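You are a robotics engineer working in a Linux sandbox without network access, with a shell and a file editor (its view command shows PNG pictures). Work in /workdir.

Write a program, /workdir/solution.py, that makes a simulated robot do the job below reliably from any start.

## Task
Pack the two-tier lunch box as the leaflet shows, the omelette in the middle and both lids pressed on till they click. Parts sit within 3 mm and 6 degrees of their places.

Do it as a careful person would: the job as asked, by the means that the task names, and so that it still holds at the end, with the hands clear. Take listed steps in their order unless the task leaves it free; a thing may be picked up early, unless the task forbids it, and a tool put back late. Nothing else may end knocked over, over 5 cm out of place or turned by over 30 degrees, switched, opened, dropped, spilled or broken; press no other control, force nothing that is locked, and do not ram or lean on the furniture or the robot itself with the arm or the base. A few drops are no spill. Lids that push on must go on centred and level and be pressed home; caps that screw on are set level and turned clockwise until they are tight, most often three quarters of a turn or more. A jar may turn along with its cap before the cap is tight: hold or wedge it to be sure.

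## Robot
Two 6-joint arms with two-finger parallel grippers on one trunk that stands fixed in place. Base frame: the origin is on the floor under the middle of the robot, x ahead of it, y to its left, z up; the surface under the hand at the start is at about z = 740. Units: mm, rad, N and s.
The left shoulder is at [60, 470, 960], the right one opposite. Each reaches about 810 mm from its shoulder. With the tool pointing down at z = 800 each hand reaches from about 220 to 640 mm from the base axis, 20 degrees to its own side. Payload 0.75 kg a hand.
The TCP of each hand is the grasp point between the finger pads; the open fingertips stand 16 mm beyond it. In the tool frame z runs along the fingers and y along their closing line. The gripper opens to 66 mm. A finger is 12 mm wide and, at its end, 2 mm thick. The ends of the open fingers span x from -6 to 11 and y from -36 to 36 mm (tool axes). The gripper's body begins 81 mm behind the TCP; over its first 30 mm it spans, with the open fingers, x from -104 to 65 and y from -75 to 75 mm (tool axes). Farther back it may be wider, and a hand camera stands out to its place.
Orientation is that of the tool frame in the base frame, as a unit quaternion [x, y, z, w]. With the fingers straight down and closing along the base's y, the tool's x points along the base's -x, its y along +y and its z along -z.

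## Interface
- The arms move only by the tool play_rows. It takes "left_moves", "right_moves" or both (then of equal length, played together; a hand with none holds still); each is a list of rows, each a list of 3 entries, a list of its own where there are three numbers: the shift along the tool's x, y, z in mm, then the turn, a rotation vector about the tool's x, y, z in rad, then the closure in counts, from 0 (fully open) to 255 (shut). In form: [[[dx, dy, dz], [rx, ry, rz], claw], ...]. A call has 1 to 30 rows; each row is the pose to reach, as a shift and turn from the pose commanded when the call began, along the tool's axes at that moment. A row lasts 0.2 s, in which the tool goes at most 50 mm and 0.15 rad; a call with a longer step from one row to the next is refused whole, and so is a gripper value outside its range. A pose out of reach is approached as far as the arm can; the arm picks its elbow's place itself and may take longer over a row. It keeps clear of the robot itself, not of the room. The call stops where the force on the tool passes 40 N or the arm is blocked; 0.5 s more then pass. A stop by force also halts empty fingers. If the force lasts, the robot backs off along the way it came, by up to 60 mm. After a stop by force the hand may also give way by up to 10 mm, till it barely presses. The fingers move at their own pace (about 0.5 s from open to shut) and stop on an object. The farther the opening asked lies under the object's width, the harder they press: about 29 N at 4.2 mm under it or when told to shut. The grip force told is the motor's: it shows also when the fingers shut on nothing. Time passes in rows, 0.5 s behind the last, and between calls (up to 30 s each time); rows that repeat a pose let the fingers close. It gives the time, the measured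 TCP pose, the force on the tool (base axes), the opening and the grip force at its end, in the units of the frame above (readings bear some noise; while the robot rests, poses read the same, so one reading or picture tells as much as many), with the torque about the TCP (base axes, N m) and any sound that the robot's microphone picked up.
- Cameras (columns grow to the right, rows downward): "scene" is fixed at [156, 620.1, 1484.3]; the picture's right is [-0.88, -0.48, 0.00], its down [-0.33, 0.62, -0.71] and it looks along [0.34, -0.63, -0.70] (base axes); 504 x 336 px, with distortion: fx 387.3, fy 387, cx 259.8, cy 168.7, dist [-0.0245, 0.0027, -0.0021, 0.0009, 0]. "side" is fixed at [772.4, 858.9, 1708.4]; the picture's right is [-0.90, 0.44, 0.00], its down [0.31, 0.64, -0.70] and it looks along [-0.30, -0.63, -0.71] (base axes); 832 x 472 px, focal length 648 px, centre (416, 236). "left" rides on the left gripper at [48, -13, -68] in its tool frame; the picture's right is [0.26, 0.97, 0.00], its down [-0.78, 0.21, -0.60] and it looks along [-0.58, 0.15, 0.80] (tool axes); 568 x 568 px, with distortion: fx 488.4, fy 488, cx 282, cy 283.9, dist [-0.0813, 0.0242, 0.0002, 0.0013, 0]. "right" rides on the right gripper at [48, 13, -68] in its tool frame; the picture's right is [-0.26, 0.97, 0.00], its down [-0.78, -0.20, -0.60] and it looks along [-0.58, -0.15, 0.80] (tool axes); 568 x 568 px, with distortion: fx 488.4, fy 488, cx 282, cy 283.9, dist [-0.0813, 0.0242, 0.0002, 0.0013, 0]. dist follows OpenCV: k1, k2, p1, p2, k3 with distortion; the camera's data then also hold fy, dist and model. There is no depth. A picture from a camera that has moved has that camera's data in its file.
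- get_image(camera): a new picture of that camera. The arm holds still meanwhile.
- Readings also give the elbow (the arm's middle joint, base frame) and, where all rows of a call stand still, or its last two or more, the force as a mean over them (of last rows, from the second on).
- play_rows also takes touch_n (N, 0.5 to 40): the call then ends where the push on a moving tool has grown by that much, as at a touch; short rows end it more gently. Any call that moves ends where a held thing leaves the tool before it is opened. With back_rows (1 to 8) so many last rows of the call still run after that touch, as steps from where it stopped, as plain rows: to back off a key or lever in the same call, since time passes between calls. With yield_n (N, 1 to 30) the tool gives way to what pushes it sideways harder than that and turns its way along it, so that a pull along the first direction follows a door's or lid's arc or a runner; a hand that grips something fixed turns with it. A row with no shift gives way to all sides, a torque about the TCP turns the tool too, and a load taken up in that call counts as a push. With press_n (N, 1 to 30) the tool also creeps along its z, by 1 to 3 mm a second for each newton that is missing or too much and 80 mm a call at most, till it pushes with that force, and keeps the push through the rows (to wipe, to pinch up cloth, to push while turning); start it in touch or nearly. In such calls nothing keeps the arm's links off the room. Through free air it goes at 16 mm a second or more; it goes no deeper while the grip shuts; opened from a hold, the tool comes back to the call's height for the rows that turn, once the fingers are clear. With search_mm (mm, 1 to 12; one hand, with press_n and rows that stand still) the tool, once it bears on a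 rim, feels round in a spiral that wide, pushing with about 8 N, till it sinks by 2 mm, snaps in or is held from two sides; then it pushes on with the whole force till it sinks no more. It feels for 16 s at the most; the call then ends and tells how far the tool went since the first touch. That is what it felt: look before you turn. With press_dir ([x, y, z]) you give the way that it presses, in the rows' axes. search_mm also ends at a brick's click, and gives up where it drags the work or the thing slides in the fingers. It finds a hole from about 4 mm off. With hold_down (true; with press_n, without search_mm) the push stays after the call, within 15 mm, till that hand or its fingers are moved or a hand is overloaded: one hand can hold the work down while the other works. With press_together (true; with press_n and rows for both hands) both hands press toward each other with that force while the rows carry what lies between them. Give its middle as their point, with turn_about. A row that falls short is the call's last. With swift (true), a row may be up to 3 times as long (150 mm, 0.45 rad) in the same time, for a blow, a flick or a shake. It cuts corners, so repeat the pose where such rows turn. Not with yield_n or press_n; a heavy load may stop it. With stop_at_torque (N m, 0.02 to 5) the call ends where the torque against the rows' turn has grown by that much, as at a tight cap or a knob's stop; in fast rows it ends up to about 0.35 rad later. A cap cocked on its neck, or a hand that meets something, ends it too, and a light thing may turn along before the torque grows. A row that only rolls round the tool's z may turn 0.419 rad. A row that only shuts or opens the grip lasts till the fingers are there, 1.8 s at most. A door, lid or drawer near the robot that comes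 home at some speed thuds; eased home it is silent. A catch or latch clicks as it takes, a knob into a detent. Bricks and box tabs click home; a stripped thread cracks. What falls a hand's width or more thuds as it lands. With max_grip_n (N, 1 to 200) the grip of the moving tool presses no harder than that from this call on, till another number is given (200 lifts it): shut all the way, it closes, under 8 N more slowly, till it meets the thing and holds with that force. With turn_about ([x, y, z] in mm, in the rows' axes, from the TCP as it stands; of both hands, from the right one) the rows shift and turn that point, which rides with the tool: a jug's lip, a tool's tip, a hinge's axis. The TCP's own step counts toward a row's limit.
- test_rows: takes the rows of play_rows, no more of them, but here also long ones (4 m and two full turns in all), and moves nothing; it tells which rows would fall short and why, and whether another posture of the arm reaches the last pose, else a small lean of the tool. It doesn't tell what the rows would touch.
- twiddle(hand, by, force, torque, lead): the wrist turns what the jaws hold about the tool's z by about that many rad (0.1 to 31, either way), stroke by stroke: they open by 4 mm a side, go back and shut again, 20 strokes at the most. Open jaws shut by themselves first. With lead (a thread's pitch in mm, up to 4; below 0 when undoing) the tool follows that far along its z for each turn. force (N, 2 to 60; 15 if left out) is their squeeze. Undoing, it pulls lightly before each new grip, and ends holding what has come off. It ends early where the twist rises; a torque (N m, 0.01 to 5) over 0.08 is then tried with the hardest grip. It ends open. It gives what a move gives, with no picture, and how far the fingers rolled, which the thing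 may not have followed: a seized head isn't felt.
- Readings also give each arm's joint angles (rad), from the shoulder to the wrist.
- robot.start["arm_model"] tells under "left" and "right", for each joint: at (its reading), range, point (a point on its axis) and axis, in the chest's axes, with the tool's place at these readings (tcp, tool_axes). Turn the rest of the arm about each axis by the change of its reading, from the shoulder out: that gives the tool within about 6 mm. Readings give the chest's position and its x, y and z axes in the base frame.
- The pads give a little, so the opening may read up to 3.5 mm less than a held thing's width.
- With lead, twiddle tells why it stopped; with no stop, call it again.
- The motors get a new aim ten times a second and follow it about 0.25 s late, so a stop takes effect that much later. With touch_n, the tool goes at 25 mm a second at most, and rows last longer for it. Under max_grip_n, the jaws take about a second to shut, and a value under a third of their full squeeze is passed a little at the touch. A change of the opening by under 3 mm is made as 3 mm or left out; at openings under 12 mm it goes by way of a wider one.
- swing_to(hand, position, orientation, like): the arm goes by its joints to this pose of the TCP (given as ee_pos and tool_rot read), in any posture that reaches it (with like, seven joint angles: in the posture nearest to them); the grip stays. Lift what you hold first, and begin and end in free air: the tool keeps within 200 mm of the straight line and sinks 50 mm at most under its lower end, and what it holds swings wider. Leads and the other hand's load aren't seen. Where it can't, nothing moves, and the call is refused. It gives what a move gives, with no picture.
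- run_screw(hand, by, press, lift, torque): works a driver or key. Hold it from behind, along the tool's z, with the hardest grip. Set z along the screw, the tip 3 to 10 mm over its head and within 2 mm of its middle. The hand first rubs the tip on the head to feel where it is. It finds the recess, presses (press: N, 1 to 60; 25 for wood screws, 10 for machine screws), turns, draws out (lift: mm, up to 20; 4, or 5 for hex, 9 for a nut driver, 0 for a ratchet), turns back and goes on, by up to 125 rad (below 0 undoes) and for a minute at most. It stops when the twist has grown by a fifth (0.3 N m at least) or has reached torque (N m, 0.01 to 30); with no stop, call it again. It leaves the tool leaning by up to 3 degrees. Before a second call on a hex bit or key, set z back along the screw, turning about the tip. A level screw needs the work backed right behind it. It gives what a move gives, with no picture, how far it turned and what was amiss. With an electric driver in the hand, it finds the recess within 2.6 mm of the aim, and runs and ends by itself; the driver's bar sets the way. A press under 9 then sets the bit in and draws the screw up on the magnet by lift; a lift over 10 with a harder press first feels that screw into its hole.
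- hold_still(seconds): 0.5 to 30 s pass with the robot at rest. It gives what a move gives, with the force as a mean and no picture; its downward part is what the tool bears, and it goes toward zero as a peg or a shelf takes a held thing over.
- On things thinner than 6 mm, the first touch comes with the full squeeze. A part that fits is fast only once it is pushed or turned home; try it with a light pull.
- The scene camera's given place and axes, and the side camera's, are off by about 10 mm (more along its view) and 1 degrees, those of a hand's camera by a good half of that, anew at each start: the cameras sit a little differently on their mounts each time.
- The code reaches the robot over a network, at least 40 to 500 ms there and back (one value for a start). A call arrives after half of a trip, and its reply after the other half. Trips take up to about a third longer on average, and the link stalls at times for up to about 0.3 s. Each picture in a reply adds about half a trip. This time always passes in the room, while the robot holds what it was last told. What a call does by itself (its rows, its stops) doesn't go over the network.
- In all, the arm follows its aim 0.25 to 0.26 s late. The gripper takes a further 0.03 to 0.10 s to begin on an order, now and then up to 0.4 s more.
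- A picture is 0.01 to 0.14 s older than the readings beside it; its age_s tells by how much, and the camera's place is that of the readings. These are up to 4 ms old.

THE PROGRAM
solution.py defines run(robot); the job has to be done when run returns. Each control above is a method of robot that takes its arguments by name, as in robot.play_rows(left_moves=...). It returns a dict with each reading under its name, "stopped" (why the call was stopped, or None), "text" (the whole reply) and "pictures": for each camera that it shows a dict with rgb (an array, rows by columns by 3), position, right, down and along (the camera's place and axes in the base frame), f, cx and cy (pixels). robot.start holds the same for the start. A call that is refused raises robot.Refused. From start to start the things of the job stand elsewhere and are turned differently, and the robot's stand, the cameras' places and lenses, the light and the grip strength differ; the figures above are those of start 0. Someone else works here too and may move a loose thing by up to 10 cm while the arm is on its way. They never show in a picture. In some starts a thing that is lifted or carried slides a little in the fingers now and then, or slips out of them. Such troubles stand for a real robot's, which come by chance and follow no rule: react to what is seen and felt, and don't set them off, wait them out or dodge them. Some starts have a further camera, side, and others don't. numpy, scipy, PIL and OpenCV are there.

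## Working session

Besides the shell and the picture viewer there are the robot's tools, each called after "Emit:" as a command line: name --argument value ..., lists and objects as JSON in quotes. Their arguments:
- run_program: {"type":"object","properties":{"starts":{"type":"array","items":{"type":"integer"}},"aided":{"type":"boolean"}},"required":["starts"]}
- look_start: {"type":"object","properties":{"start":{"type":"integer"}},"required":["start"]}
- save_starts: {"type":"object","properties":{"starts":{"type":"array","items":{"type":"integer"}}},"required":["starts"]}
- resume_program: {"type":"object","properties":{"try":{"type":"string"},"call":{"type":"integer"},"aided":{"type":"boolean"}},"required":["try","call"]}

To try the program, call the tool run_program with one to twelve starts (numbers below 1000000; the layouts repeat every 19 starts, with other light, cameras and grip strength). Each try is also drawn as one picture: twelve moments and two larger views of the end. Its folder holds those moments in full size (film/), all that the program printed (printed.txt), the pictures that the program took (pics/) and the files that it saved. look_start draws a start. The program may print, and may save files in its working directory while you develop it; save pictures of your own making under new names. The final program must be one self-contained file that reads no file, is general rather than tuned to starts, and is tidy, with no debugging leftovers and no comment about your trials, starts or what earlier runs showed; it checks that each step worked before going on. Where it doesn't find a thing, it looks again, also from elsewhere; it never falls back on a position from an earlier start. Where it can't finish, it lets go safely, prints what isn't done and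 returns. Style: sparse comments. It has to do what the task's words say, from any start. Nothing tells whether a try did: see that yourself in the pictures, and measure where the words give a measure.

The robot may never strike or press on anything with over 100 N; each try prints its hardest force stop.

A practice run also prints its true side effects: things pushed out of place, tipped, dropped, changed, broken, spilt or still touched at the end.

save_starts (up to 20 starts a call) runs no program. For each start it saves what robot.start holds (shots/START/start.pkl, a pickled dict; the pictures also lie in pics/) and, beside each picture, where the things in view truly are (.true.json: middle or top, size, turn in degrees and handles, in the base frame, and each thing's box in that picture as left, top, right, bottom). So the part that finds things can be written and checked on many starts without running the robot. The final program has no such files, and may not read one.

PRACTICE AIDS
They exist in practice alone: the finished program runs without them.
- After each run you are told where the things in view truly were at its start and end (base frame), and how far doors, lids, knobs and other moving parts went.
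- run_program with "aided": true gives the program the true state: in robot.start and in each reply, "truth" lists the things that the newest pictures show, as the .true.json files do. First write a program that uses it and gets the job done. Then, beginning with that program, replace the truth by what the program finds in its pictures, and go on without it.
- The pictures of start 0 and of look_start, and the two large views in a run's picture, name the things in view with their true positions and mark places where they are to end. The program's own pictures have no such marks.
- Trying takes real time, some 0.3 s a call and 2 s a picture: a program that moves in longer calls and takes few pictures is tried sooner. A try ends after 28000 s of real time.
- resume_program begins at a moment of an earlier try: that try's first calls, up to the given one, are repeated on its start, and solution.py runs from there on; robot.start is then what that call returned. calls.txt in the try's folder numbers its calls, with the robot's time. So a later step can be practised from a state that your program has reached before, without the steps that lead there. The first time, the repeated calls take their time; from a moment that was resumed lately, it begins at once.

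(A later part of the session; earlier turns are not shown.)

```bash
cd /workdir; cat > summ.py <<'E'
import pickle, json, glob, numpy as np
for i in range(19):
    s=pickle.load(open(f'shots/{i}/start.pkl','rb'))
    t=json.load(open(f'shots/{i}/pics/000_scene.true.json'))['things']
    print('START',i, s['left_ee_pos'], s['right_ee_pos'], s['chest position'], s['chest axes'][0], 'scene',s['pictures']['scene']['position'] if 'pictures' in s else s['scene']['position'], list(s['pictures'].keys()))
    for x in t: print('   ',x['name'],x['centre'],x['size'],x['yaw'],x['tilt'],x['foot_top_z'], 'box' in x)
E
python3 summ.py
```

```text
START 0 [268.3, 110.9, 1063.6] [419.7, -257.7, 1023.0] [-0.1, -0.1, 960.0] [1.0, 0.0, 0.0] scene [ 156.   620.1 1484.3] ['scene', 'right', 'left', 'side']
    rice tier [552.0, -45.0, 761.0] [172.0, 58.0, 42.0] -129.0 0 [740.0, 782.0] True
    upper tier [523.0, 299.0, 756.0] [166.0, 52.0, 32.0] 74.0 0 [740.0, 772.0] True
    divider [377.0, 281.0, 770.0] [45.0, 3.0, 41.0] 177.0 0 [750.0, 791.0] True
    divider [375.0, 239.0, 770.0] [45.0, 3.0, 41.0] 177.0 0 [750.0, 791.0] True
    bean cup [400.0, -12.0, 761.0] [44.0, 44.0, 42.0] -163.0 0 [740.0, 782.0] True
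    omelette cup [365.0, -127.0, 761.0] [44.0, 44.0, 42.0] 177.0 0 [740.0, 782.0] True
    tomato cup [568.0, -193.0, 761.0] [44.0, 44.0, 42.0] -32.0 0 [740.0, 782.0] True
    inner lid [495.0, 104.0, 749.0] [172.0, 58.0, 18.0] 176.0 0 [740.0, 758.0] True
    lunch box lid [434.0, -307.0, 754.0] [172.0, 58.0, 28.0] 134.0 0 [740.0, 768.0] True
    divider rack [376.0, 260.0, 751.0] [74.0, 68.0, 22.0] -93.0 0 [740.0, 762.0] True
    filter spout [375.0, 428.0, 811.0] [68.0, 19.0, 117.0] -90.0 3 [751.0, 870.0] True
START 1 [350.6, 38.4, 983.7] [434.9, -402.7, 1020.3] [0.1, -0.0, 960.0] [1.0, 0.0, 0.0] scene [-144.5 -451.3 1469. ] ['scene', 'right', 'left', 'side']
    rice tier [517.0, -118.0, 761.0] [172.0, 58.0, 42.0] 83.0 0 [740.0, 782.0] True
    upper tier [434.0, 225.0, 756.0] [166.0, 52.0, 32.0] -165.0 0 [740.0, 772.0] True
    divider [307.0, 33.0, 770.0] [45.0, 3.0, 41.0] 173.0 0 [750.0, 791.0] True
    divider [302.0, -8.0, 770.0] [45.0, 3.0, 41.0] 173.0 0 [750.0, 791.0] True
    bean cup [395.0, -164.0, 761.0] [44.0, 44.0, 42.0] 64.0 0 [740.0, 782.0] True
    omelette cup [239.0, -274.0, 761.0] [44.0, 44.0, 42.0] 48.0 0 [740.0, 782.0] True
    tomato cup [409.0, -35.0, 761.0] [44.0, 44.0, 42.0] -139.0 0 [740.0, 782.0] True
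    inner lid [440.0, 107.0, 749.0] [172.0, 58.0, 18.0] -174.0 0 [740.0, 758.0] True
    lunch box lid [384.0, -318.0, 754.0] [172.0, 58.0, 28.0] -136.0 0 [740.0, 768.0] True
    divider rack [305.0, 12.0, 751.0] [74.0, 68.0, 22.0] -97.0 0 [740.0, 762.0] True
    filter spout [325.0, 328.0, 811.0] [68.0, 19.0, 117.0] -90.0 3 [751.0, 870.0] True
    filter housing [500.0, 375.0, 805.0] [72.0, 72.0, 130.0] 90.0 0 [740.0, 870.0] True
    spout stand [325.0, 375.0, 753.0] [140.0, 60.0, 27.0] -90.0 0 [740.0, 767.0] True
    leaflet [716.0, -138.0, 873.0] [420.0, 193.0, 265.0] -95.0 0 [740.0, 1005.0] True
    brass flame ring [365.0, -730.0, 747.0] [54.0, 54.0, 14.0] 90.0 0 [740.0, 754.0] False
    cartridge stopper [325.0, 415.0, 771.0] [48.0, 48.0, 26.0] 90.0 0 [758.0, 784.0] True
START 2 [282.3, 65.0, 1086.5] [447.8, -399.4, 1018.2] [-0.0, 0.1, 960.1] [1.0, 0.0, 0.0] scene [ 370.8  628.4 1429.2] ['scene', 'right', 'left', 'side']
    rice tier [552.0, -133.0, 761.0] [172.0, 58.0, 42.0] -48.0 0 [740.0, 782.0] True
    upper tier [562.0, 240.0, 756.0] [166.0, 52.0, 32.0] 101.0 0 [740.0, 772.0] True
    divider [410.0, 165.0, 770.0] [45.0, 3.0, 41.0] -151.0 0 [750.0, 791.0] True
    divider [430.0, 128.0, 770.0] [45.0, 3.0, 41.0] -151.0 0 [750.0, 791.0] True
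    bean cup [689.0, -284.0, 761.0] [44.0, 44.0, 42.0] 158.0 0 [740.0, 782.0] True
    omelette cup [526.0, 19.0, 761.0] [44.0, 44.0, 42.0] -8.0 0 [740.0, 782.0] True
    tomato cup [403.0, -109.0, 761.0] [44.0, 44.0, 42.0] 24.0 0 [740.0, 782.0] True
    inner lid [621.0, 100.0, 749.0] [172.0, 58.0, 18.0] 178.0 0 [740.0, 758.0] True
    lunch box lid [471.0, -272.0, 754.0] [172.0, 58.0, 28.0] 3.0 0 [740.0, 768.0] True
    divider rack [420.0, 147.0, 751.0] [74.0, 68.0, 22.0] -61.0 0 [740.0, 762.0] True
    brass flame ring [515.0, -680.0, 747.0] [54.0, 54.0, 14.0] 90.0 0 [740.0, 754.0] True
START 3 [347.9, 58.1, 957.8] [363.5, -205.2, 1017.0] [0.1, 0.1, 960.0] [1.0, 0.0, 0.0] scene [ 500.9  622.9 1546.5] ['scene', 'right', 'left', 'side']
    rice tier [519.0, -28.0, 761.0] [172.0, 58.0, 42.0] -16.0 0 [740.0, 782.0] True
    upper tier [601.0, 251.0, 756.0] [166.0, 52.0, 32.0] 112.0 0 [740.0, 772.0] True
    divider [438.0, 216.0, 770.0] [45.0, 3.0, 41.0] -173.0 0 [750.0, 791.0] True
    divider [443.0, 175.0, 770.0] [45.0, 3.0, 41.0] -173.0 0 [750.0, 791.0] True
    bean cup [465.0, -288.0, 761.0] [44.0, 44.0, 42.0] -50.0 0 [740.0, 782.0] True
    omelette cup [362.0, 19.0, 761.0] [44.0, 44.0, 42.0] 135.0 0 [740.0, 782.0] True
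    tomato cup [381.0, -109.0, 761.0] [44.0, 44.0, 42.0] 158.0 0 [740.0, 782.0] True
    inner lid [531.0, 103.0, 749.0] [172.0, 58.0, 18.0] 179.0 0 [740.0, 758.0] True
    lunch box lid [606.0, -249.0, 754.0] [172.0, 58.0, 28.0] -64.0 0 [740.0, 768.0] True
    divider rack [441.0, 196.0, 751.0] [74.0, 68.0, 22.0] -83.0 0 [740.0, 762.0] True
    filter spout [425.0, 378.0, 811.0] [68.0, 19.0, 117.0] -90.0 3 [751.0, 870.0] True
    spout stand [425.0, 425.0, 753.0] [140.0, 60.0, 27.0] -90.0 0 [740.0, 767.0] True
START 4 [340.0, 95.2, 985.1] [300.6, -186.5, 1088.5] [0.2, 0.0, 959.9] [1.0, 0.0, 0.0] scene [ 108.1 -618.5 1431.4] ['scene', 'right', 'left', 'side']
    rice tier [513.0, -52.0, 761.0] [172.0, 58.0, 42.0] 79.0 0 [740.0, 782.0] True
    upper tier [625.0, 291.0, 756.0] [166.0, 52.0, 32.0] -2.0 0 [740.0, 772.0] True
    divider [436.0, 205.0, 770.0] [45.0, 3.0, 41.0] 157.0 0 [750.0, 791.0] True
    divider [419.0, 167.0, 770.0] [45.0, 3.0, 41.0] 157.0 0 [750.0, 791.0] True
    bean cup [361.0, 76.0, 761.0] [44.0, 44.0, 42.0] 138.0 0 [740.0, 782.0] True
    omelette cup [386.0, -174.0, 761.0] [44.0, 44.0, 42.0] 155.0 0 [740.0, 782.0] True
    tomato cup [346.0, -277.0, 761.0] [44.0, 44.0, 42.0] -78.0 0 [740.0, 782.0] True
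    inner lid [606.0, 142.0, 749.0] [172.0, 58.0, 18.0] 171.0 0 [740.0, 758.0] True
    lunch box lid [637.0, -101.0, 754.0] [172.0, 58.0, 28.0] -86.0 0 [740.0, 768.0] True
    divider rack [428.0, 186.0, 751.0] [74.0, 68.0, 22.0] -113.0 0 [740.0, 762.0] True
    filter spout [425.0, 378.0, 811.0] [68.0, 19.0, 117.0] -90.0 3 [751.0, 870.0] False
    spout stand [425.0, 425.0, 753.0] [140.0, 60.0, 27.0] -90.0 0 [740.0, 767.0] True
START 5 [365.5, 202.2, 1045.7] [327.6, -131.2, 1015.6] [-0.1, 0.0, 960.0] [1.0, 0.0, 0.0] scene [ 189.1  799.2 1497.4] ['scene', 'right', 'left', 'side']
    rice tier [504.0, 16.0, 761.0] [172.0, 58.0, 42.0] 93.0 0 [740.0, 782.0] True
    upper tier [600.0, 374.0, 756.0] [166.0, 52.0, 32.0] -97.0 0 [740.0, 772.0] True
    divider [508.0, 261.0, 770.0] [45.0, 3.0, 41.0] 151.0 0 [750.0, 791.0] True
    divider [487.0, 224.0, 770.0] [45.0, 3.0, 41.0] 151.0 0 [750.0, 791.0] True
    bean cup [415.0, 26.0, 761.0] [44.0, 44.0, 42.0] 171.0 0 [740.0, 782.0] True
    omelette cup [381.0, 110.0, 761.0] [44.0, 44.0, 42.0] 35.0 0 [740.0, 782.0] True
    tomato cup [333.0, -27.0, 761.0] [44.0, 44.0, 42.0] -3.0 0 [740.0, 782.0] True
    inner lid [613.0, 174.0, 749.0] [172.0, 58.0, 18.0] 96.0 0 [740.0, 758.0] True
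    lunch box lid [631.0, -100.0, 754.0] [172.0, 58.0, 28.0] -72.0 0 [740.0, 768.0] True
    divider rack [497.0, 243.0, 751.0] [74.0, 68.0, 22.0] -119.0 0 [740.0, 762.0] True
    filter spout [425.0, 528.0, 811.0] [68.0, 19.0, 117.0] -90.0 3 [751.0, 870.0] True
START 6 [276.5, 85.0, 1079.4] [387.4, -269.0, 985.8] [0.0, 0.0, 959.8] [1.0, 0.0, 0.0] scene [  92.3  775.  1822.5] ['scene', 'right', 'left', 'side']
    rice tier [583.0, -23.0, 761.0] [172.0, 58.0, 42.0] -14.0 0 [740.0, 782.0] True
    upper tier [533.0, 316.0, 756.0] [166.0, 52.0, 32.0] 172.0 0 [740.0, 772.0] True
    divider [317.0, 169.0, 770.0] [45.0, 3.0, 41.0] -177.0 0 [750.0, 791.0] True
    divider [319.0, 127.0, 770.0] [45.0, 3.0, 41.0] -177.0 0 [750.0, 791.0] True
    bean cup [300.0, -103.0, 761.0] [44.0, 44.0, 42.0] -160.0 0 [740.0, 782.0] True
    omelette cup [399.0, -30.0, 761.0] [44.0, 44.0, 42.0] 22.0 0 [740.0, 782.0] True
    tomato cup [607.0, -138.0, 761.0] [44.0, 44.0, 42.0] -109.0 0 [740.0, 782.0] True
    inner lid [530.0, 185.0, 749.0] [172.0, 58.0, 18.0] -158.0 0 [740.0, 758.0] True
    lunch box lid [520.0, -262.0, 754.0] [172.0, 58.0, 28.0] 83.0 0 [740.0, 768.0] True
    divider rack [318.0, 148.0, 751.0] [74.0, 68.0, 22.0] -87.0 0 [740.0, 762.0] True
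START 7 [329.5, 128.6, 1014.9] [277.1, -82.8, 1071.1] [-0.0, -0.0, 960.0] [1.0, 0.0, 0.0] scene [ 119.2  736.7 1468.7] ['scene', 'right', 'left', 'side']
    rice tier [500.0, 80.0, 761.0] [172.0, 58.0, 42.0] 170.0 0 [740.0, 782.0] True
    upper tier [571.0, 411.0, 756.0] [166.0, 52.0, 32.0] -165.0 0 [740.0, 772.0] True
    divider [306.0, 279.0, 770.0] [45.0, 3.0, 41.0] 169.0 0 [750.0, 791.0] True
    divider [298.0, 237.0, 770.0] [45.0, 3.0, 41.0] 169.0 0 [750.0, 791.0] True
    bean cup [403.0, -71.0, 761.0] [44.0, 44.0, 42.0] 37.0 0 [740.0, 782.0] True
    omelette cup [303.0, 95.0, 761.0] [44.0, 44.0, 42.0] -167.0 0 [740.0, 782.0] True
    tomato cup [511.0, -21.0, 761.0] [44.0, 44.0, 42.0] -115.0 0 [740.0, 782.0] True
    inner lid [488.0, 193.0, 749.0] [172.0, 58.0, 18.0] -179.0 0 [740.0, 758.0] True
    lunch box lid [475.0, -228.0, 754.0] [172.0, 58.0, 28.0] -60.0 0 [740.0, 768.0] True
    divider rack [302.0, 258.0, 751.0] [74.0, 68.0, 22.0] -101.0 0 [740.0, 762.0] True
    filter spout [375.0, 478.0, 811.0] [68.0, 19.0, 117.0] -90.0 3 [751.0, 870.0] True
START 8 [323.1, 144.2, 1053.3] [365.8, -199.4, 1009.4] [0.1, -0.0, 960.0] [1.0, 0.0, 0.0] scene [ 711.5  576.2 1567.4] ['scene', 'right', 'left', 'side']
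    rice tier [505.0, -30.0, 761.0] [172.0, 58.0, 42.0] 175.0 0 [740.0, 782.0] True
    upper tier [423.0, 361.0, 756.0] [166.0, 52.0, 32.0] -66.0 0 [740.0, 772.0] True
    divider [385.0, 206.0, 770.0] [45.0, 3.0, 41.0] 179.0 0 [750.0, 791.0] True
    divider [384.0, 164.0, 770.0] [45.0, 3.0, 41.0] 179.0 0 [750.0, 791.0] True
    bean cup [305.0, -58.0, 761.0] [44.0, 44.0, 42.0] 6.0 0 [740.0, 782.0] True
    omelette cup [611.0, 69.0, 761.0] [44.0, 44.0, 42.0] 142.0 0 [740.0, 782.0] True
    tomato cup [366.0, 80.0, 761.0] [44.0, 44.0, 42.0] 158.0 0 [740.0, 782.0] True
    inner lid [499.0, 142.0, 749.0] [172.0, 58.0, 18.0] 110.0 0 [740.0, 758.0] True
    lunch box lid [499.0, -178.0, 754.0] [172.0, 58.0, 28.0] -62.0 0 [740.0, 768.0] True
    divider rack [385.0, 185.0, 751.0] [74.0, 68.0, 22.0] -91.0 0 [740.0, 762.0] True
    brass flame ring [415.0, -530.0, 747.0] [54.0, 54.0, 14.0] 90.0 0 [740.0, 754.0] True
START 9 [335.1, 112.1, 1009.2] [270.6, -101.7, 1059.8] [-0.0, 0.2, 959.8] [1.0, 0.0, 0.0] scene [ 190.7 -605.3 1399.8] ['scene', 'right', 'left', 'side']
    rice tier [556.0, 82.0, 761.0] [172.0, 58.0, 42.0] 13.0 0 [740.0, 782.0] True
    upper tier [557.0, 358.0, 756.0] [166.0, 52.0, 32.0] -165.0 0 [740.0, 772.0] True
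    divider [334.0, 248.0, 770.0] [45.0, 3.0, 41.0] -152.0 0 [750.0, 791.0] False
    divider [354.0, 211.0, 770.0] [45.0, 3.0, 41.0] -152.0 0 [750.0, 791.0] True
    bean cup [494.0, -69.0, 761.0] [44.0, 44.0, 42.0] -81.0 0 [740.0, 782.0] True
    omelette cup [508.0, -212.0, 761.0] [44.0, 44.0, 42.0] 81.0 0 [740.0, 782.0] True
    tomato cup [353.0, -170.0, 761.0] [44.0, 44.0, 42.0] 14.0 0 [740.0, 782.0] True
    inner lid [346.0, 104.0, 749.0] [172.0, 58.0, 18.0] 0.0 0 [740.0, 758.0] True
    lunch box lid [425.0, -219.0, 754.0] [172.0, 58.0, 28.0] -90.0 0 [740.0, 768.0] True
    divider rack [344.0, 230.0, 751.0] [74.0, 68.0, 22.0] -62.0 0 [740.0, 762.0] True
    filter spout [375.0, 428.0, 811.0] [68.0, 19.0, 117.0] -90.0 3 [751.0, 870.0] False
START 10 [349.6, 44.1, 958.1] [401.0, -328.1, 1061.4] [-0.0, -0.1, 960.1] [1.0, 0.0, 0.0] scene [ 298.2  715.8 1341.4] ['scene', 'right', 'left', 'side']
    rice tier [485.0, -149.0, 761.0] [172.0, 58.0, 42.0] -110.0 0 [740.0, 782.0] True
    upper tier [441.0, 223.0, 756.0] [166.0, 52.0, 32.0] 1.0 0 [740.0, 772.0] True
    divider [308.0, 161.0, 770.0] [45.0, 3.0, 41.0] -176.0 0 [750.0, 791.0] True
    divider [311.0, 119.0, 770.0] [45.0, 3.0, 41.0] -176.0 0 [750.0, 791.0] True
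    bean cup [308.0, 36.0, 761.0] [44.0, 44.0, 42.0] -33.0 0 [740.0, 782.0] True
    omelette cup [456.0, 66.0, 761.0] [44.0, 44.0, 42.0] -123.0 0 [740.0, 782.0] True
    tomato cup [315.0, -131.0, 761.0] [44.0, 44.0, 42.0] 21.0 0 [740.0, 782.0] True
    inner lid [559.0, 61.0, 749.0] [172.0, 58.0, 18.0] 77.0 0 [740.0, 758.0] True
    lunch box lid [546.0, -311.0, 754.0] [172.0, 58.0, 28.0] 170.0 0 [740.0, 768.0] True
    divider rack [309.0, 140.0, 751.0] [74.0, 68.0, 22.0] -86.0 0 [740.0, 762.0] True
    filter spout [375.0, 378.0, 811.0] [68.0, 19.0, 117.0] -90.0 3 [751.0, 870.0] True
    leaflet [752.0, -24.0, 873.0] [420.0, 193.0, 265.0] -94.0 0 [740.0, 1005.0] True
    spout stand [375.0, 425.0, 753.0] [140.0, 60.0, 27.0] -90.0 0 [740.0, 767.0] False
START 11 [351.5, -11.9, 956.5] [318.5, -351.5, 1089.0] [0.1, 0.1, 960.2] [1.0, 0.0, 0.0] scene [ 339.7 -752.4 1370.6] ['scene', 'right', 'left', 'side']
    rice tier [465.0, -165.0, 761.0] [172.0, 58.0, 42.0] 89.0 0 [740.0, 782.0] True
    upper tier [562.0, 225.0, 756.0] [166.0, 52.0, 32.0] -60.0 0 [740.0, 772.0] True
    divider [387.0, 182.0, 770.0] [45.0, 3.0, 41.0] 177.0 0 [750.0, 791.0] True
    divider [385.0, 140.0, 770.0] [45.0, 3.0, 41.0] 177.0 0 [750.0, 791.0] True
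    bean cup [337.0, -120.0, 761.0] [44.0, 44.0, 42.0] -143.0 0 [740.0, 782.0] True
    omelette cup [602.0, -99.0, 761.0] [44.0, 44.0, 42.0] 0.0 0 [740.0, 782.0] True
    tomato cup [518.0, -316.0, 761.0] [44.0, 44.0, 42.0] 175.0 0 [740.0, 782.0] True
    inner lid [437.0, 21.0, 749.0] [172.0, 58.0, 18.0] -175.0 0 [740.0, 758.0] True
    lunch box lid [354.0, -335.0, 754.0] [172.0, 58.0, 28.0] 176.0 0 [740.0, 768.0] True
    divider rack [386.0, 161.0, 751.0] [74.0, 68.0, 22.0] -93.0 0 [740.0, 762.0] True
    filter spout [375.0, 328.0, 811.0] [68.0, 19.0, 117.0] -90.0 3 [751.0, 870.0] False
    spout stand [375.0, 375.0, 753.0] [140.0, 60.0, 27.0] -90.0 0 [740.0, 767.0] False
START 12 [341.6, 90.6, 994.5] [323.7, -141.9, 994.2] [0.0, 0.1, 960.0] [1.0, 0.0, 0.0] scene [ 212.6  668.4 1443.8] ['scene', 'right', 'left', 'side']
    rice tier [466.0, 11.0, 761.0] [172.0, 58.0, 42.0] -63.0 0 [740.0, 782.0] True
    upper tier [553.0, 248.0, 756.0] [166.0, 52.0, 32.0] 1.0 0 [740.0, 772.0] True
    divider [389.0, 284.0, 770.0] [45.0, 3.0, 41.0] 163.0 0 [750.0, 791.0] True
    divider [377.0, 244.0, 770.0] [45.0, 3.0, 41.0] 163.0 0 [750.0, 791.0] True
    bean cup [354.0, -222.0, 761.0] [44.0, 44.0, 42.0] -98.0 0 [740.0, 782.0] True
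    omelette cup [422.0, -195.0, 761.0] [44.0, 44.0, 42.0] 71.0 0 [740.0, 782.0] True
    tomato cup [319.0, -85.0, 761.0] [44.0, 44.0, 42.0] -177.0 0 [740.0, 782.0] True
    inner lid [492.0, 155.0, 749.0] [172.0, 58.0, 18.0] -177.0 0 [740.0, 758.0] True
    lunch box lid [597.0, -178.0, 754.0] [172.0, 58.0, 28.0] 76.0 0 [740.0, 768.0] True
    divider rack [383.0, 264.0, 751.0] [74.0, 68.0, 22.0] -107.0 0 [740.0, 762.0] True
    filter spout [375.0, 428.0, 811.0] [68.0, 19.0, 117.0] -90.0 3 [751.0, 870.0] True
START 13 [414.6, 323.3, 1010.3] [343.9, -73.7, 1020.2] [0.1, 0.1, 960.1] [1.0, 0.0, 0.0] scene [ 769.6 -207.  1594.9] ['scene', 'right', 'left', 'side']
    rice tier [480.0, 143.0, 761.0] [172.0, 58.0, 42.0] 178.0 0 [740.0, 782.0] True
    upper tier [470.0, 390.0, 756.0] [166.0, 52.0, 32.0] -96.0 0 [740.0, 772.0] True
    divider [294.0, 224.0, 770.0] [45.0, 3.0, 41.0] -159.0 0 [750.0, 791.0] True
    divider [308.0, 184.0, 770.0] [45.0, 3.0, 41.0] -159.0 0 [750.0, 791.0] True
    bean cup [339.0, 64.0, 761.0] [44.0, 44.0, 42.0] -119.0 0 [740.0, 782.0] True
    omelette cup [295.0, -54.0, 761.0] [44.0, 44.0, 42.0] 134.0 0 [740.0, 782.0] True
    tomato cup [331.0, -134.0, 761.0] [44.0, 44.0, 42.0] -137.0 0 [740.0, 782.0] True
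    inner lid [571.0, 223.0, 749.0] [172.0, 58.0, 18.0] -177.0 0 [740.0, 758.0] True
    lunch box lid [552.0, -15.0, 754.0] [172.0, 58.0, 28.0] -133.0 0 [740.0, 768.0] True
    filter spout [375.0, 528.0, 811.0] [68.0, 19.0, 117.0] -90.0 3 [751.0, 870.0] True
    divider rack [301.0, 204.0, 751.0] [74.0, 68.0, 22.0] -69.0 0 [740.0, 762.0] True
    filter housing [550.0, 575.0, 805.0] [72.0, 72.0, 130.0] 90.0 0 [740.0, 870.0] True
    spout stand [375.0, 575.0, 753.0] [140.0, 60.0, 27.0] -90.0 0 [740.0, 767.0] True
    cartridge stopper [375.0, 615.0, 771.0] [48.0, 48.0, 26.0] 90.0 0 [758.0, 784.0] True
START 14 [323.0, 144.9, 1050.8] [322.1, -144.9, 1006.2] [0.1, 0.1, 959.9] [1.0, 0.0, 0.0] scene [ 192.3  809.9 1382.4] ['scene', 'right', 'left', 'side']
    rice tier [361.0, 74.0, 761.0] [172.0, 58.0, 42.0] -153.0 0 [740.0, 782.0] True
    upper tier [524.0, 98.0, 756.0] [166.0, 52.0, 32.0] 93.0 0 [740.0, 772.0] True
    divider [300.0, 368.0, 770.0] [45.0, 3.0, 41.0] 176.0 0 [750.0, 791.0] True
    divider [297.0, 326.0, 770.0] [45.0, 3.0, 41.0] 176.0 0 [750.0, 791.0] True
    bean cup [486.0, -146.0, 761.0] [44.0, 44.0, 42.0] -126.0 0 [740.0, 782.0] True
    omelette cup [343.0, 231.0, 761.0] [44.0, 44.0, 42.0] 50.0 0 [740.0, 782.0] True
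    tomato cup [346.0, -155.0, 761.0] [44.0, 44.0, 42.0] -9.0 0 [740.0, 782.0] True
    inner lid [487.0, 290.0, 749.0] [172.0, 58.0, 18.0] -14.0 0 [740.0, 758.0] True
    lunch box lid [501.0, -48.0, 754.0] [172.0, 58.0, 28.0] 177.0 0 [740.0, 768.0] True
    divider rack [298.0, 347.0, 751.0] [74.0, 68.0, 22.0] -94.0 0 [740.0, 762.0] True
START 15 [314.6, 162.1, 1036.7] [265.6, -114.2, 1073.4] [0.1, 0.1, 960.1] [1.0, 0.0, 0.0] scene [ 118.5  890.5 1670.3] ['scene', 'right', 'left', 'side']
    rice tier [463.0, 95.0, 761.0] [172.0, 58.0, 42.0] -3.0 0 [740.0, 782.0] True
    upper tier [598.0, 308.0, 756.0] [166.0, 52.0, 32.0] 175.0 0 [740.0, 772.0] True
    divider [455.0, 269.0, 770.0] [45.0, 3.0, 41.0] 155.0 0 [750.0, 791.0] True
    divider [437.0, 231.0, 770.0] [45.0, 3.0, 41.0] 155.0 0 [750.0, 791.0] True
    bean cup [366.0, -118.0, 761.0] [44.0, 44.0, 42.0] -115.0 0 [740.0, 782.0] True
    omelette cup [507.0, -118.0, 761.0] [44.0, 44.0, 42.0] 109.0 0 [740.0, 782.0] True
    tomato cup [515.0, -238.0, 761.0] [44.0, 44.0, 42.0] -43.0 0 [740.0, 782.0] True
    inner lid [640.0, 92.0, 749.0] [172.0, 58.0, 18.0] -98.0 0 [740.0, 758.0] True
    lunch box lid [624.0, -113.0, 754.0] [172.0, 58.0, 28.0] -89.0 0 [740.0, 768.0] True
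    divider rack [446.0, 250.0, 751.0] [74.0, 68.0, 22.0] -115.0 0 [740.0, 762.0] True
    filter spout [425.0, 428.0, 811.0] [68.0, 19.0, 117.0] -90.0 3 [751.0, 870.0] True
    spout stand [425.0, 475.0, 753.0] [140.0, 60.0, 27.0] -90.0 0 [740.0, 767.0] True
START 16 [266.2, 113.8, 1066.9] [319.8, -148.9, 1014.3] [0.0, 0.0, 960.1] [1.0, 0.0, 0.0] scene [ 100.5 -933.  1582.8] ['scene', 'right', 'left', 'side']
    rice tier [525.0, 30.0, 761.0] [172.0, 58.0, 42.0] 27.0 0 [740.0, 782.0] True
    upper tier [539.0, 287.0, 756.0] [166.0, 52.0, 32.0] 31.0 0 [740.0, 772.0] True
    divider [328.0, 237.0, 770.0] [45.0, 3.0, 41.0] 176.0 0 [750.0, 791.0] True
    divider [325.0, 195.0, 770.0] [45.0, 3.0, 41.0] 176.0 0 [750.0, 791.0] True
    bean cup [302.0, -66.0, 761.0] [44.0, 44.0, 42.0] -79.0 0 [740.0, 782.0] True
    omelette cup [369.0, -68.0, 761.0] [44.0, 44.0, 42.0] -169.0 0 [740.0, 782.0] True
    tomato cup [427.0, -155.0, 761.0] [44.0, 44.0, 42.0] 148.0 0 [740.0, 782.0] True
    inner lid [502.0, 147.0, 749.0] [172.0, 58.0, 18.0] -175.0 0 [740.0, 758.0] True
    lunch box lid [526.0, -199.0, 754.0] [172.0, 58.0, 28.0] -104.0 0 [740.0, 768.0] True
    divider rack [327.0, 216.0, 751.0] [74.0, 68.0, 22.0] -94.0 0 [740.0, 762.0] True
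    filter spout [375.0, 428.0, 811.0] [68.0, 19.0, 117.0] -90.0 3 [751.0, 870.0] True
START 17 [340.4, 92.8, 984.8] [380.5, -170.1, 982.6] [-0.0, -0.0, 960.1] [1.0, 0.0, 0.0] scene [ 696.6 -607.5 1402.9] ['scene', 'right', 'left', 'side']
    rice tier [526.0, 18.0, 761.0] [172.0, 58.0, 42.0] -12.0 0 [740.0, 782.0] True
    upper tier [608.0, 324.0, 756.0] [166.0, 52.0, 32.0] -117.0 0 [740.0, 772.0] True
    divider [324.0, 202.0, 770.0] [45.0, 3.0, 41.0] -147.0 0 [750.0, 791.0] True
    divider [347.0, 167.0, 770.0] [45.0, 3.0, 41.0] -147.0 0 [750.0, 791.0] True
    bean cup [303.0, -39.0, 761.0] [44.0, 44.0, 42.0] 149.0 0 [740.0, 782.0] True
    omelette cup [362.0, -270.0, 761.0] [44.0, 44.0, 42.0] -4.0 0 [740.0, 782.0] True
    tomato cup [290.0, -225.0, 761.0] [44.0, 44.0, 42.0] 109.0 0 [740.0, 782.0] True
    inner lid [510.0, 121.0, 749.0] [172.0, 58.0, 18.0] 174.0 0 [740.0, 758.0] True
    lunch box lid [435.0, -134.0, 754.0] [172.0, 58.0, 28.0] -121.0 0 [740.0, 768.0] True
    divider rack [335.0, 185.0, 751.0] [74.0, 68.0, 22.0] -57.0 0 [740.0, 762.0] True
    filter spout [375.0, 428.0, 811.0] [68.0, 19.0, 117.0] -90.0 3 [751.0, 870.0] True
    leaflet [777.0, -50.0, 873.0] [420.0, 193.0, 265.0] -86.0 0 [740.0, 1005.0] True
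    spout stand [375.0, 475.0, 753.0] [140.0, 60.0, 27.0] -90.0 0 [740.0, 767.0] True
START 18 [340.9, 92.5, 992.0] [316.0, -158.0, 1063.2] [0.2, 0.1, 960.0] [1.0, 0.0, 0.0] scene [ 172.1  664.3 1526.5] ['scene', 'right', 'left', 'side']
    rice tier [499.0, -49.0, 761.0] [172.0, 58.0, 42.0] 86.0 0 [740.0, 782.0] True
    upper tier [520.0, 316.0, 756.0] [166.0, 52.0, 32.0] -120.0 0 [740.0, 772.0] True
    divider [337.0, 162.0, 770.0] [45.0, 3.0, 41.0] 163.0 0 [750.0, 791.0] True
    divider [325.0, 121.0, 770.0] [45.0, 3.0, 41.0] 163.0 0 [750.0, 791.0] True
    bean cup [420.0, -15.0, 761.0] [44.0, 44.0, 42.0] -19.0 0 [740.0, 782.0] True
    omelette cup [315.0, -107.0, 761.0] [44.0, 44.0, 42.0] 177.0 0 [740.0, 782.0] True
    tomato cup [315.0, -14.0, 761.0] [44.0, 44.0, 42.0] 133.0 0 [740.0, 782.0] True
    inner lid [523.0, 132.0, 749.0] [172.0, 58.0, 18.0] 19.0 0 [740.0, 758.0] True
    lunch box lid [367.0, -212.0, 754.0] [172.0, 58.0, 28.0] 6.0 0 [740.0, 768.0] True
    divider rack [331.0, 141.0, 751.0] [74.0, 68.0, 22.0] -107.0 0 [740.0, 762.0] True
    filter spout [375.0, 428.0, 811.0] [68.0, 19.0, 117.0] -90.0 3 [751.0, 870.0] True
```

```bash
cd /workdir; cat > mont.py <<'E'
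import sys, cv2, numpy as np
def mont(files, out, cols, scale=1.0, size=None):
    ims=[cv2.imread(f) if isinstance(f,str) else f for f in files]
    if size: ims=[cv2.resize(i,size,interpolation=cv2.INTER_AREA) for i in ims]
    elif scale!=1: ims=[cv2.resize(i,None,fx=scale,fy=scale,interpolation=cv2.INTER_AREA if scale<1 else cv2.INTER_CUBIC) for i in ims]
    h=max(i.shape[0] for i in ims); w=max(i.shape[1] for i in ims)
    rows=(len(ims)+cols-1)//cols
    M=np.zeros((rows*h,cols*w,3),np.uint8)
    for k,i in enumerate(ims):
        M[(k//cols)*h:(k//cols)*h+i.shape[0],(k%cols)*w:(k%cols)*w+i.shape[1]]=i
    cv2.imwrite(out,M)
if __name__=='__main__':
    mont(sys.argv[4:],sys.argv[1],int(sys.argv[2]),float(sys.argv[3]))
E
mkdir -p v; python3 mont.py v/sc1.png 3 1 shots/{0,1,2,3,4,5,6,7,8}/pics/000_scene.png;  python3 mont.py v/sc2.png 3 1 shots/{9,10,11,12,13,14,15,16,17,18}/pics/000_scene.png
```

```text
(no output)
```

View /workdir/v/sc1.png

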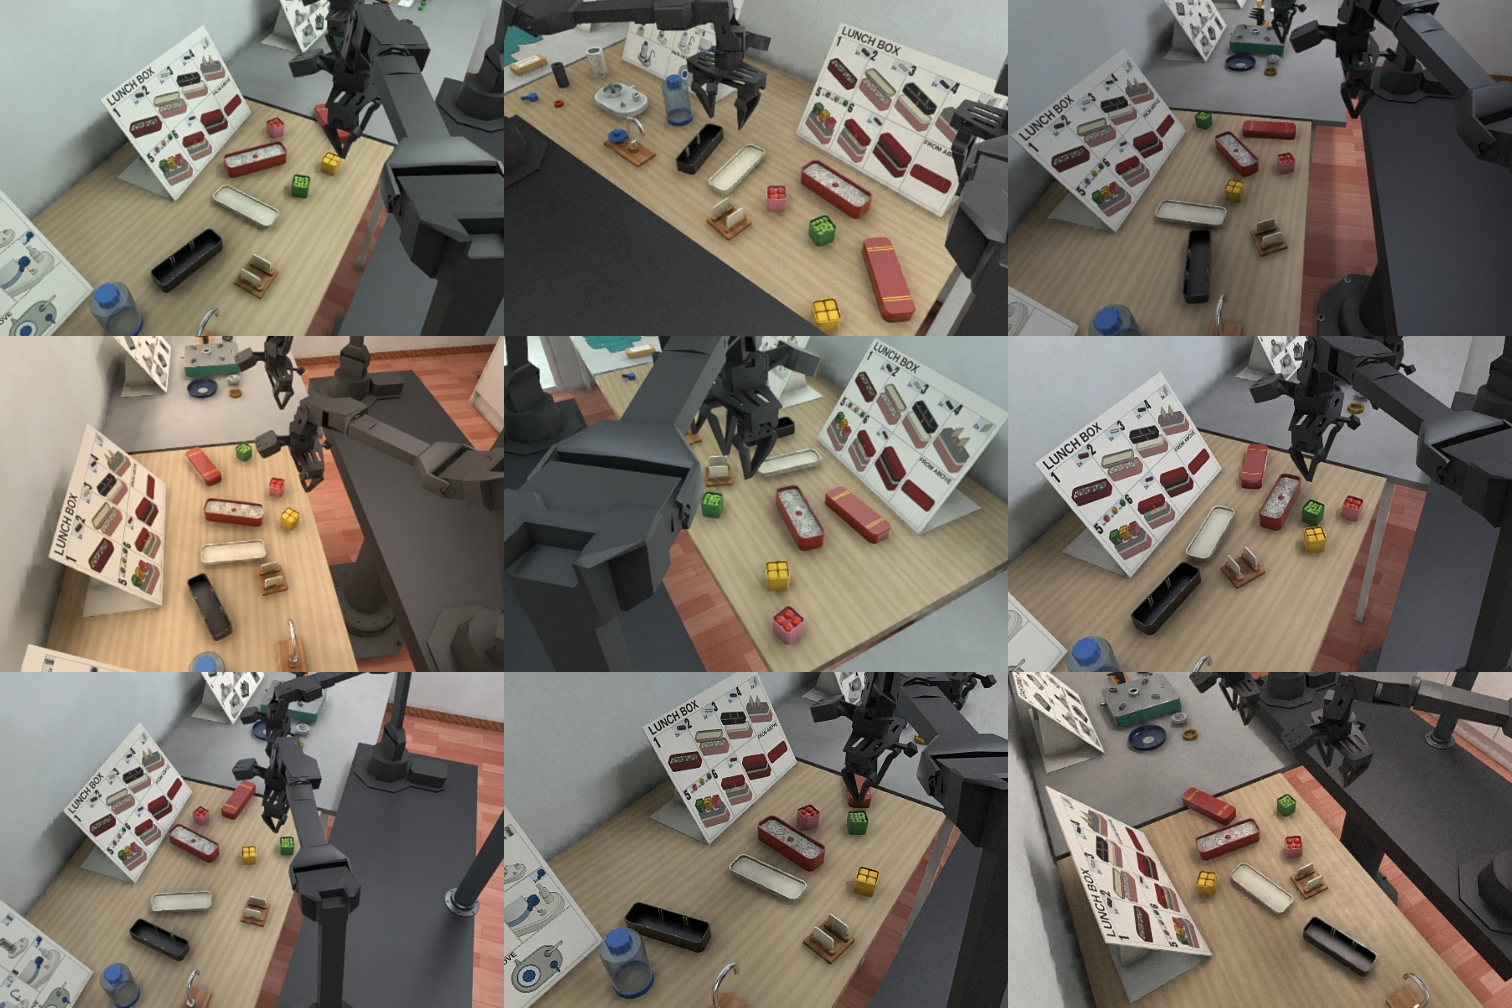

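View /workdir/v/sc2.png

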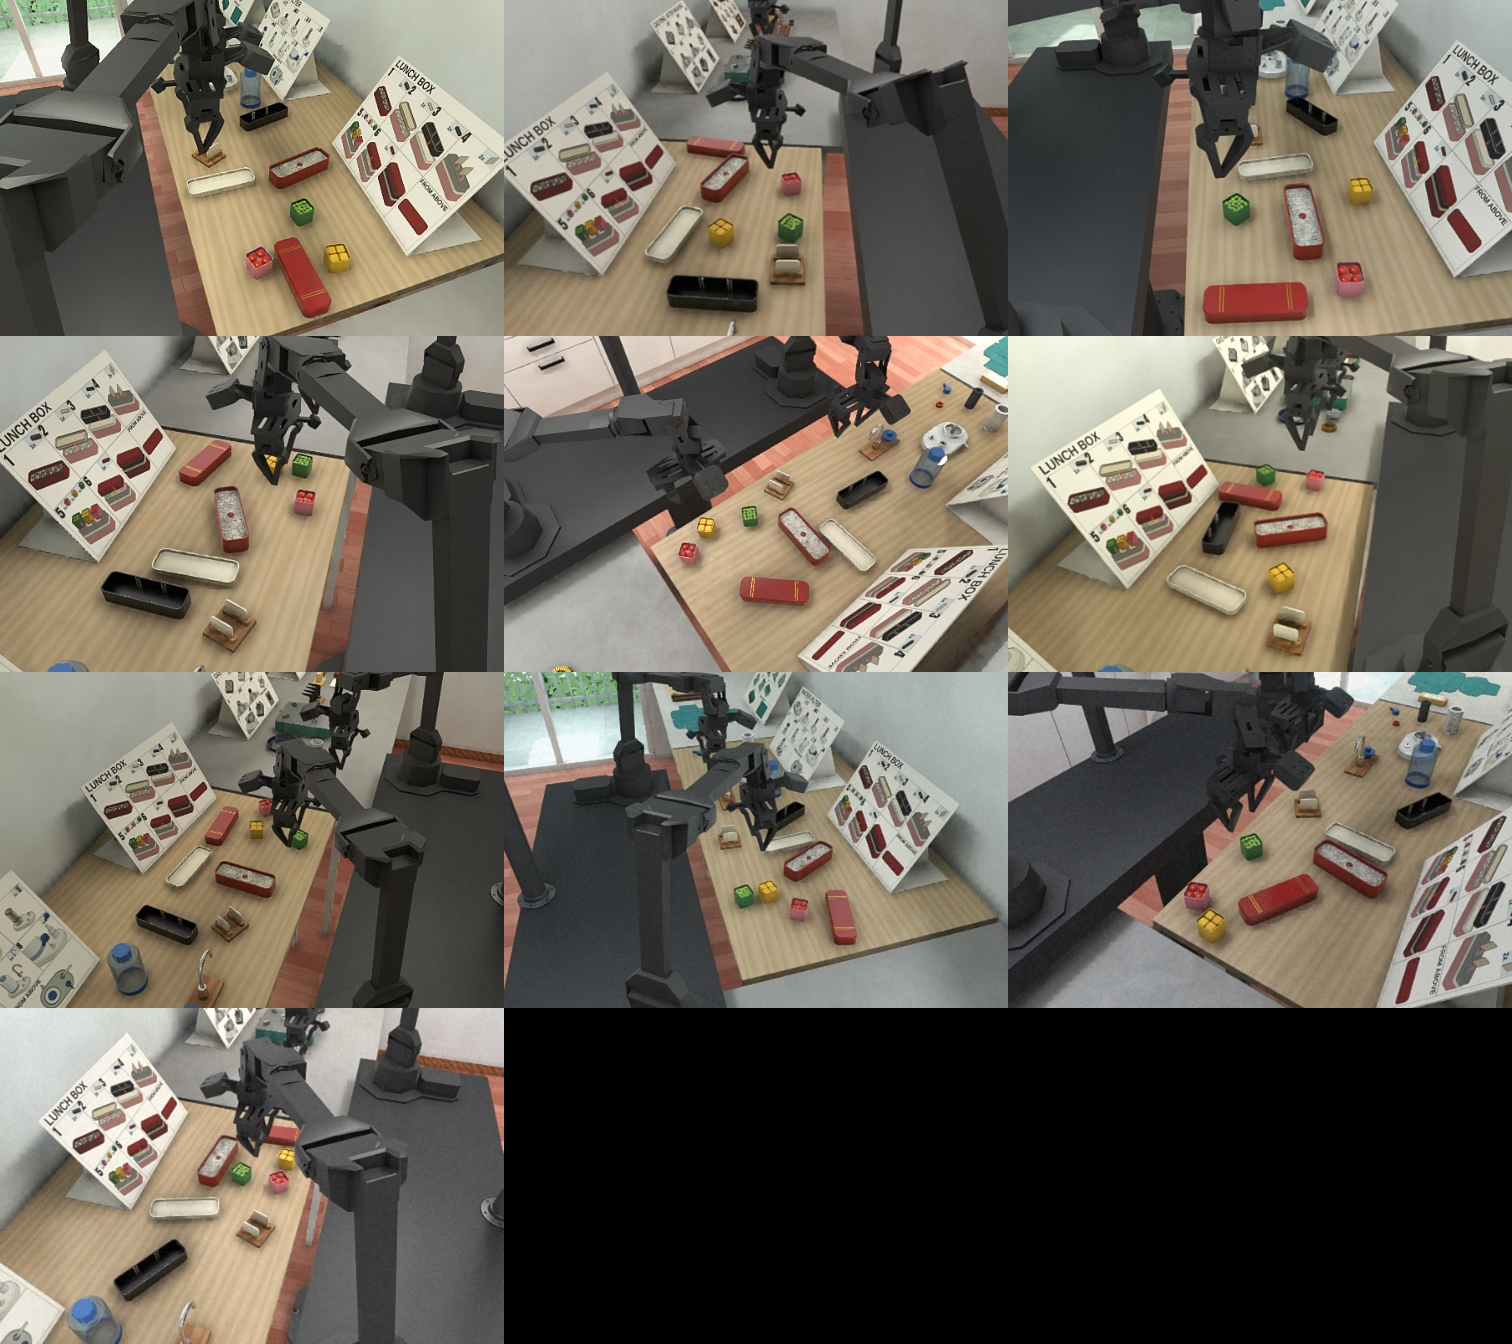

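```bash
cd /workdir; python3 mont.py v/l1.png 4 0.7 shots/{1,2,3,4,5,6}/pics/000_{left,right}.png; python3 - <<'E'
import cv2
im=cv2.imread('/workdir/shots/1/pics/000_scene.png')[10:230,280:504]
cv2.imwrite('/workdir/v/leaf.png',cv2.resize(im,None,fx=4,fy=4,interpolation=cv2.INTER_CUBIC))
E
```

```text
(no output)
```

View /workdir/v/l1.png

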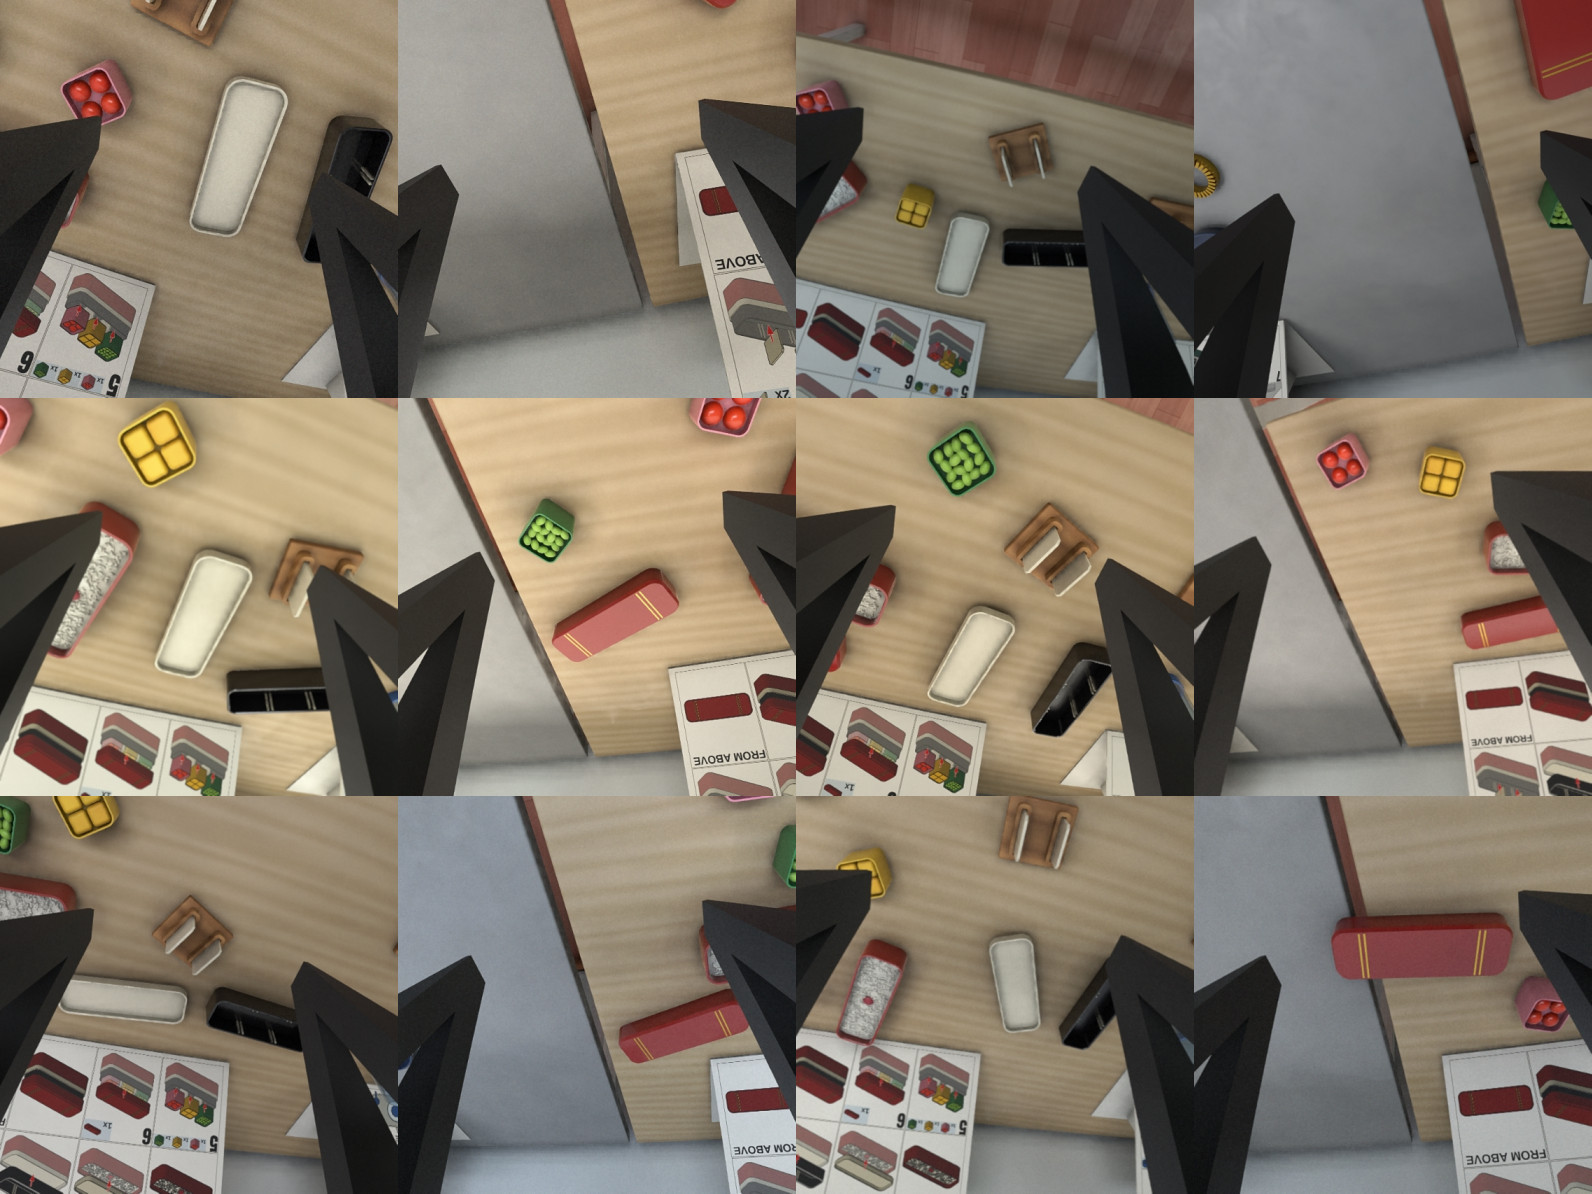

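Emit:
look_start --start 1

```text
clock: 0.0
left_ee_pos: [350.6, 38.4, 983.7]
left_tool_rot: [0.003, 1.0, 0.011, -0.007]
left_contact_force: [0.1, 0.0, 0.1]
left_ft_torque: [-0.04, -0.01, 0.0]
left_grip_width: 66.0
left_grip_force: 0.0
left_joint angles: [0.979, 0.634, 0.0, 0.88, 0.0, 1.653, 0.972]
left_elbow: [186.0, 283.1, 1165.9]
right_ee_pos: [434.9, -402.7, 1020.3]
right_tool_rot: [-0.001, 1.0, -0.003, -0.01]
right_contact_force: [0.0, -0.1, 0.1]
right_ft_torque: [0.02, 0.02, 0.05]
right_grip_width: 66.0
right_grip_force: 0.0
right_joint angles: [0.178, 0.093, 0.0, 1.588, -0.002, 1.482, 0.176]
right_elbow: [146.0, -455.1, 1252.9]
chest position: [0.1, -0.0, 960.0]
chest axes: [[1.0, 0.0, 0.0], [0.0, 1.0, 0.0], [0.0, 0.0, 1.0]]
pictures: runs/002_start1/pics/000_scene.png, runs/002_start1/pics/000_right.png, runs/002_start1/pics/000_left.png, runs/002_start1/pics/000_side.png
```

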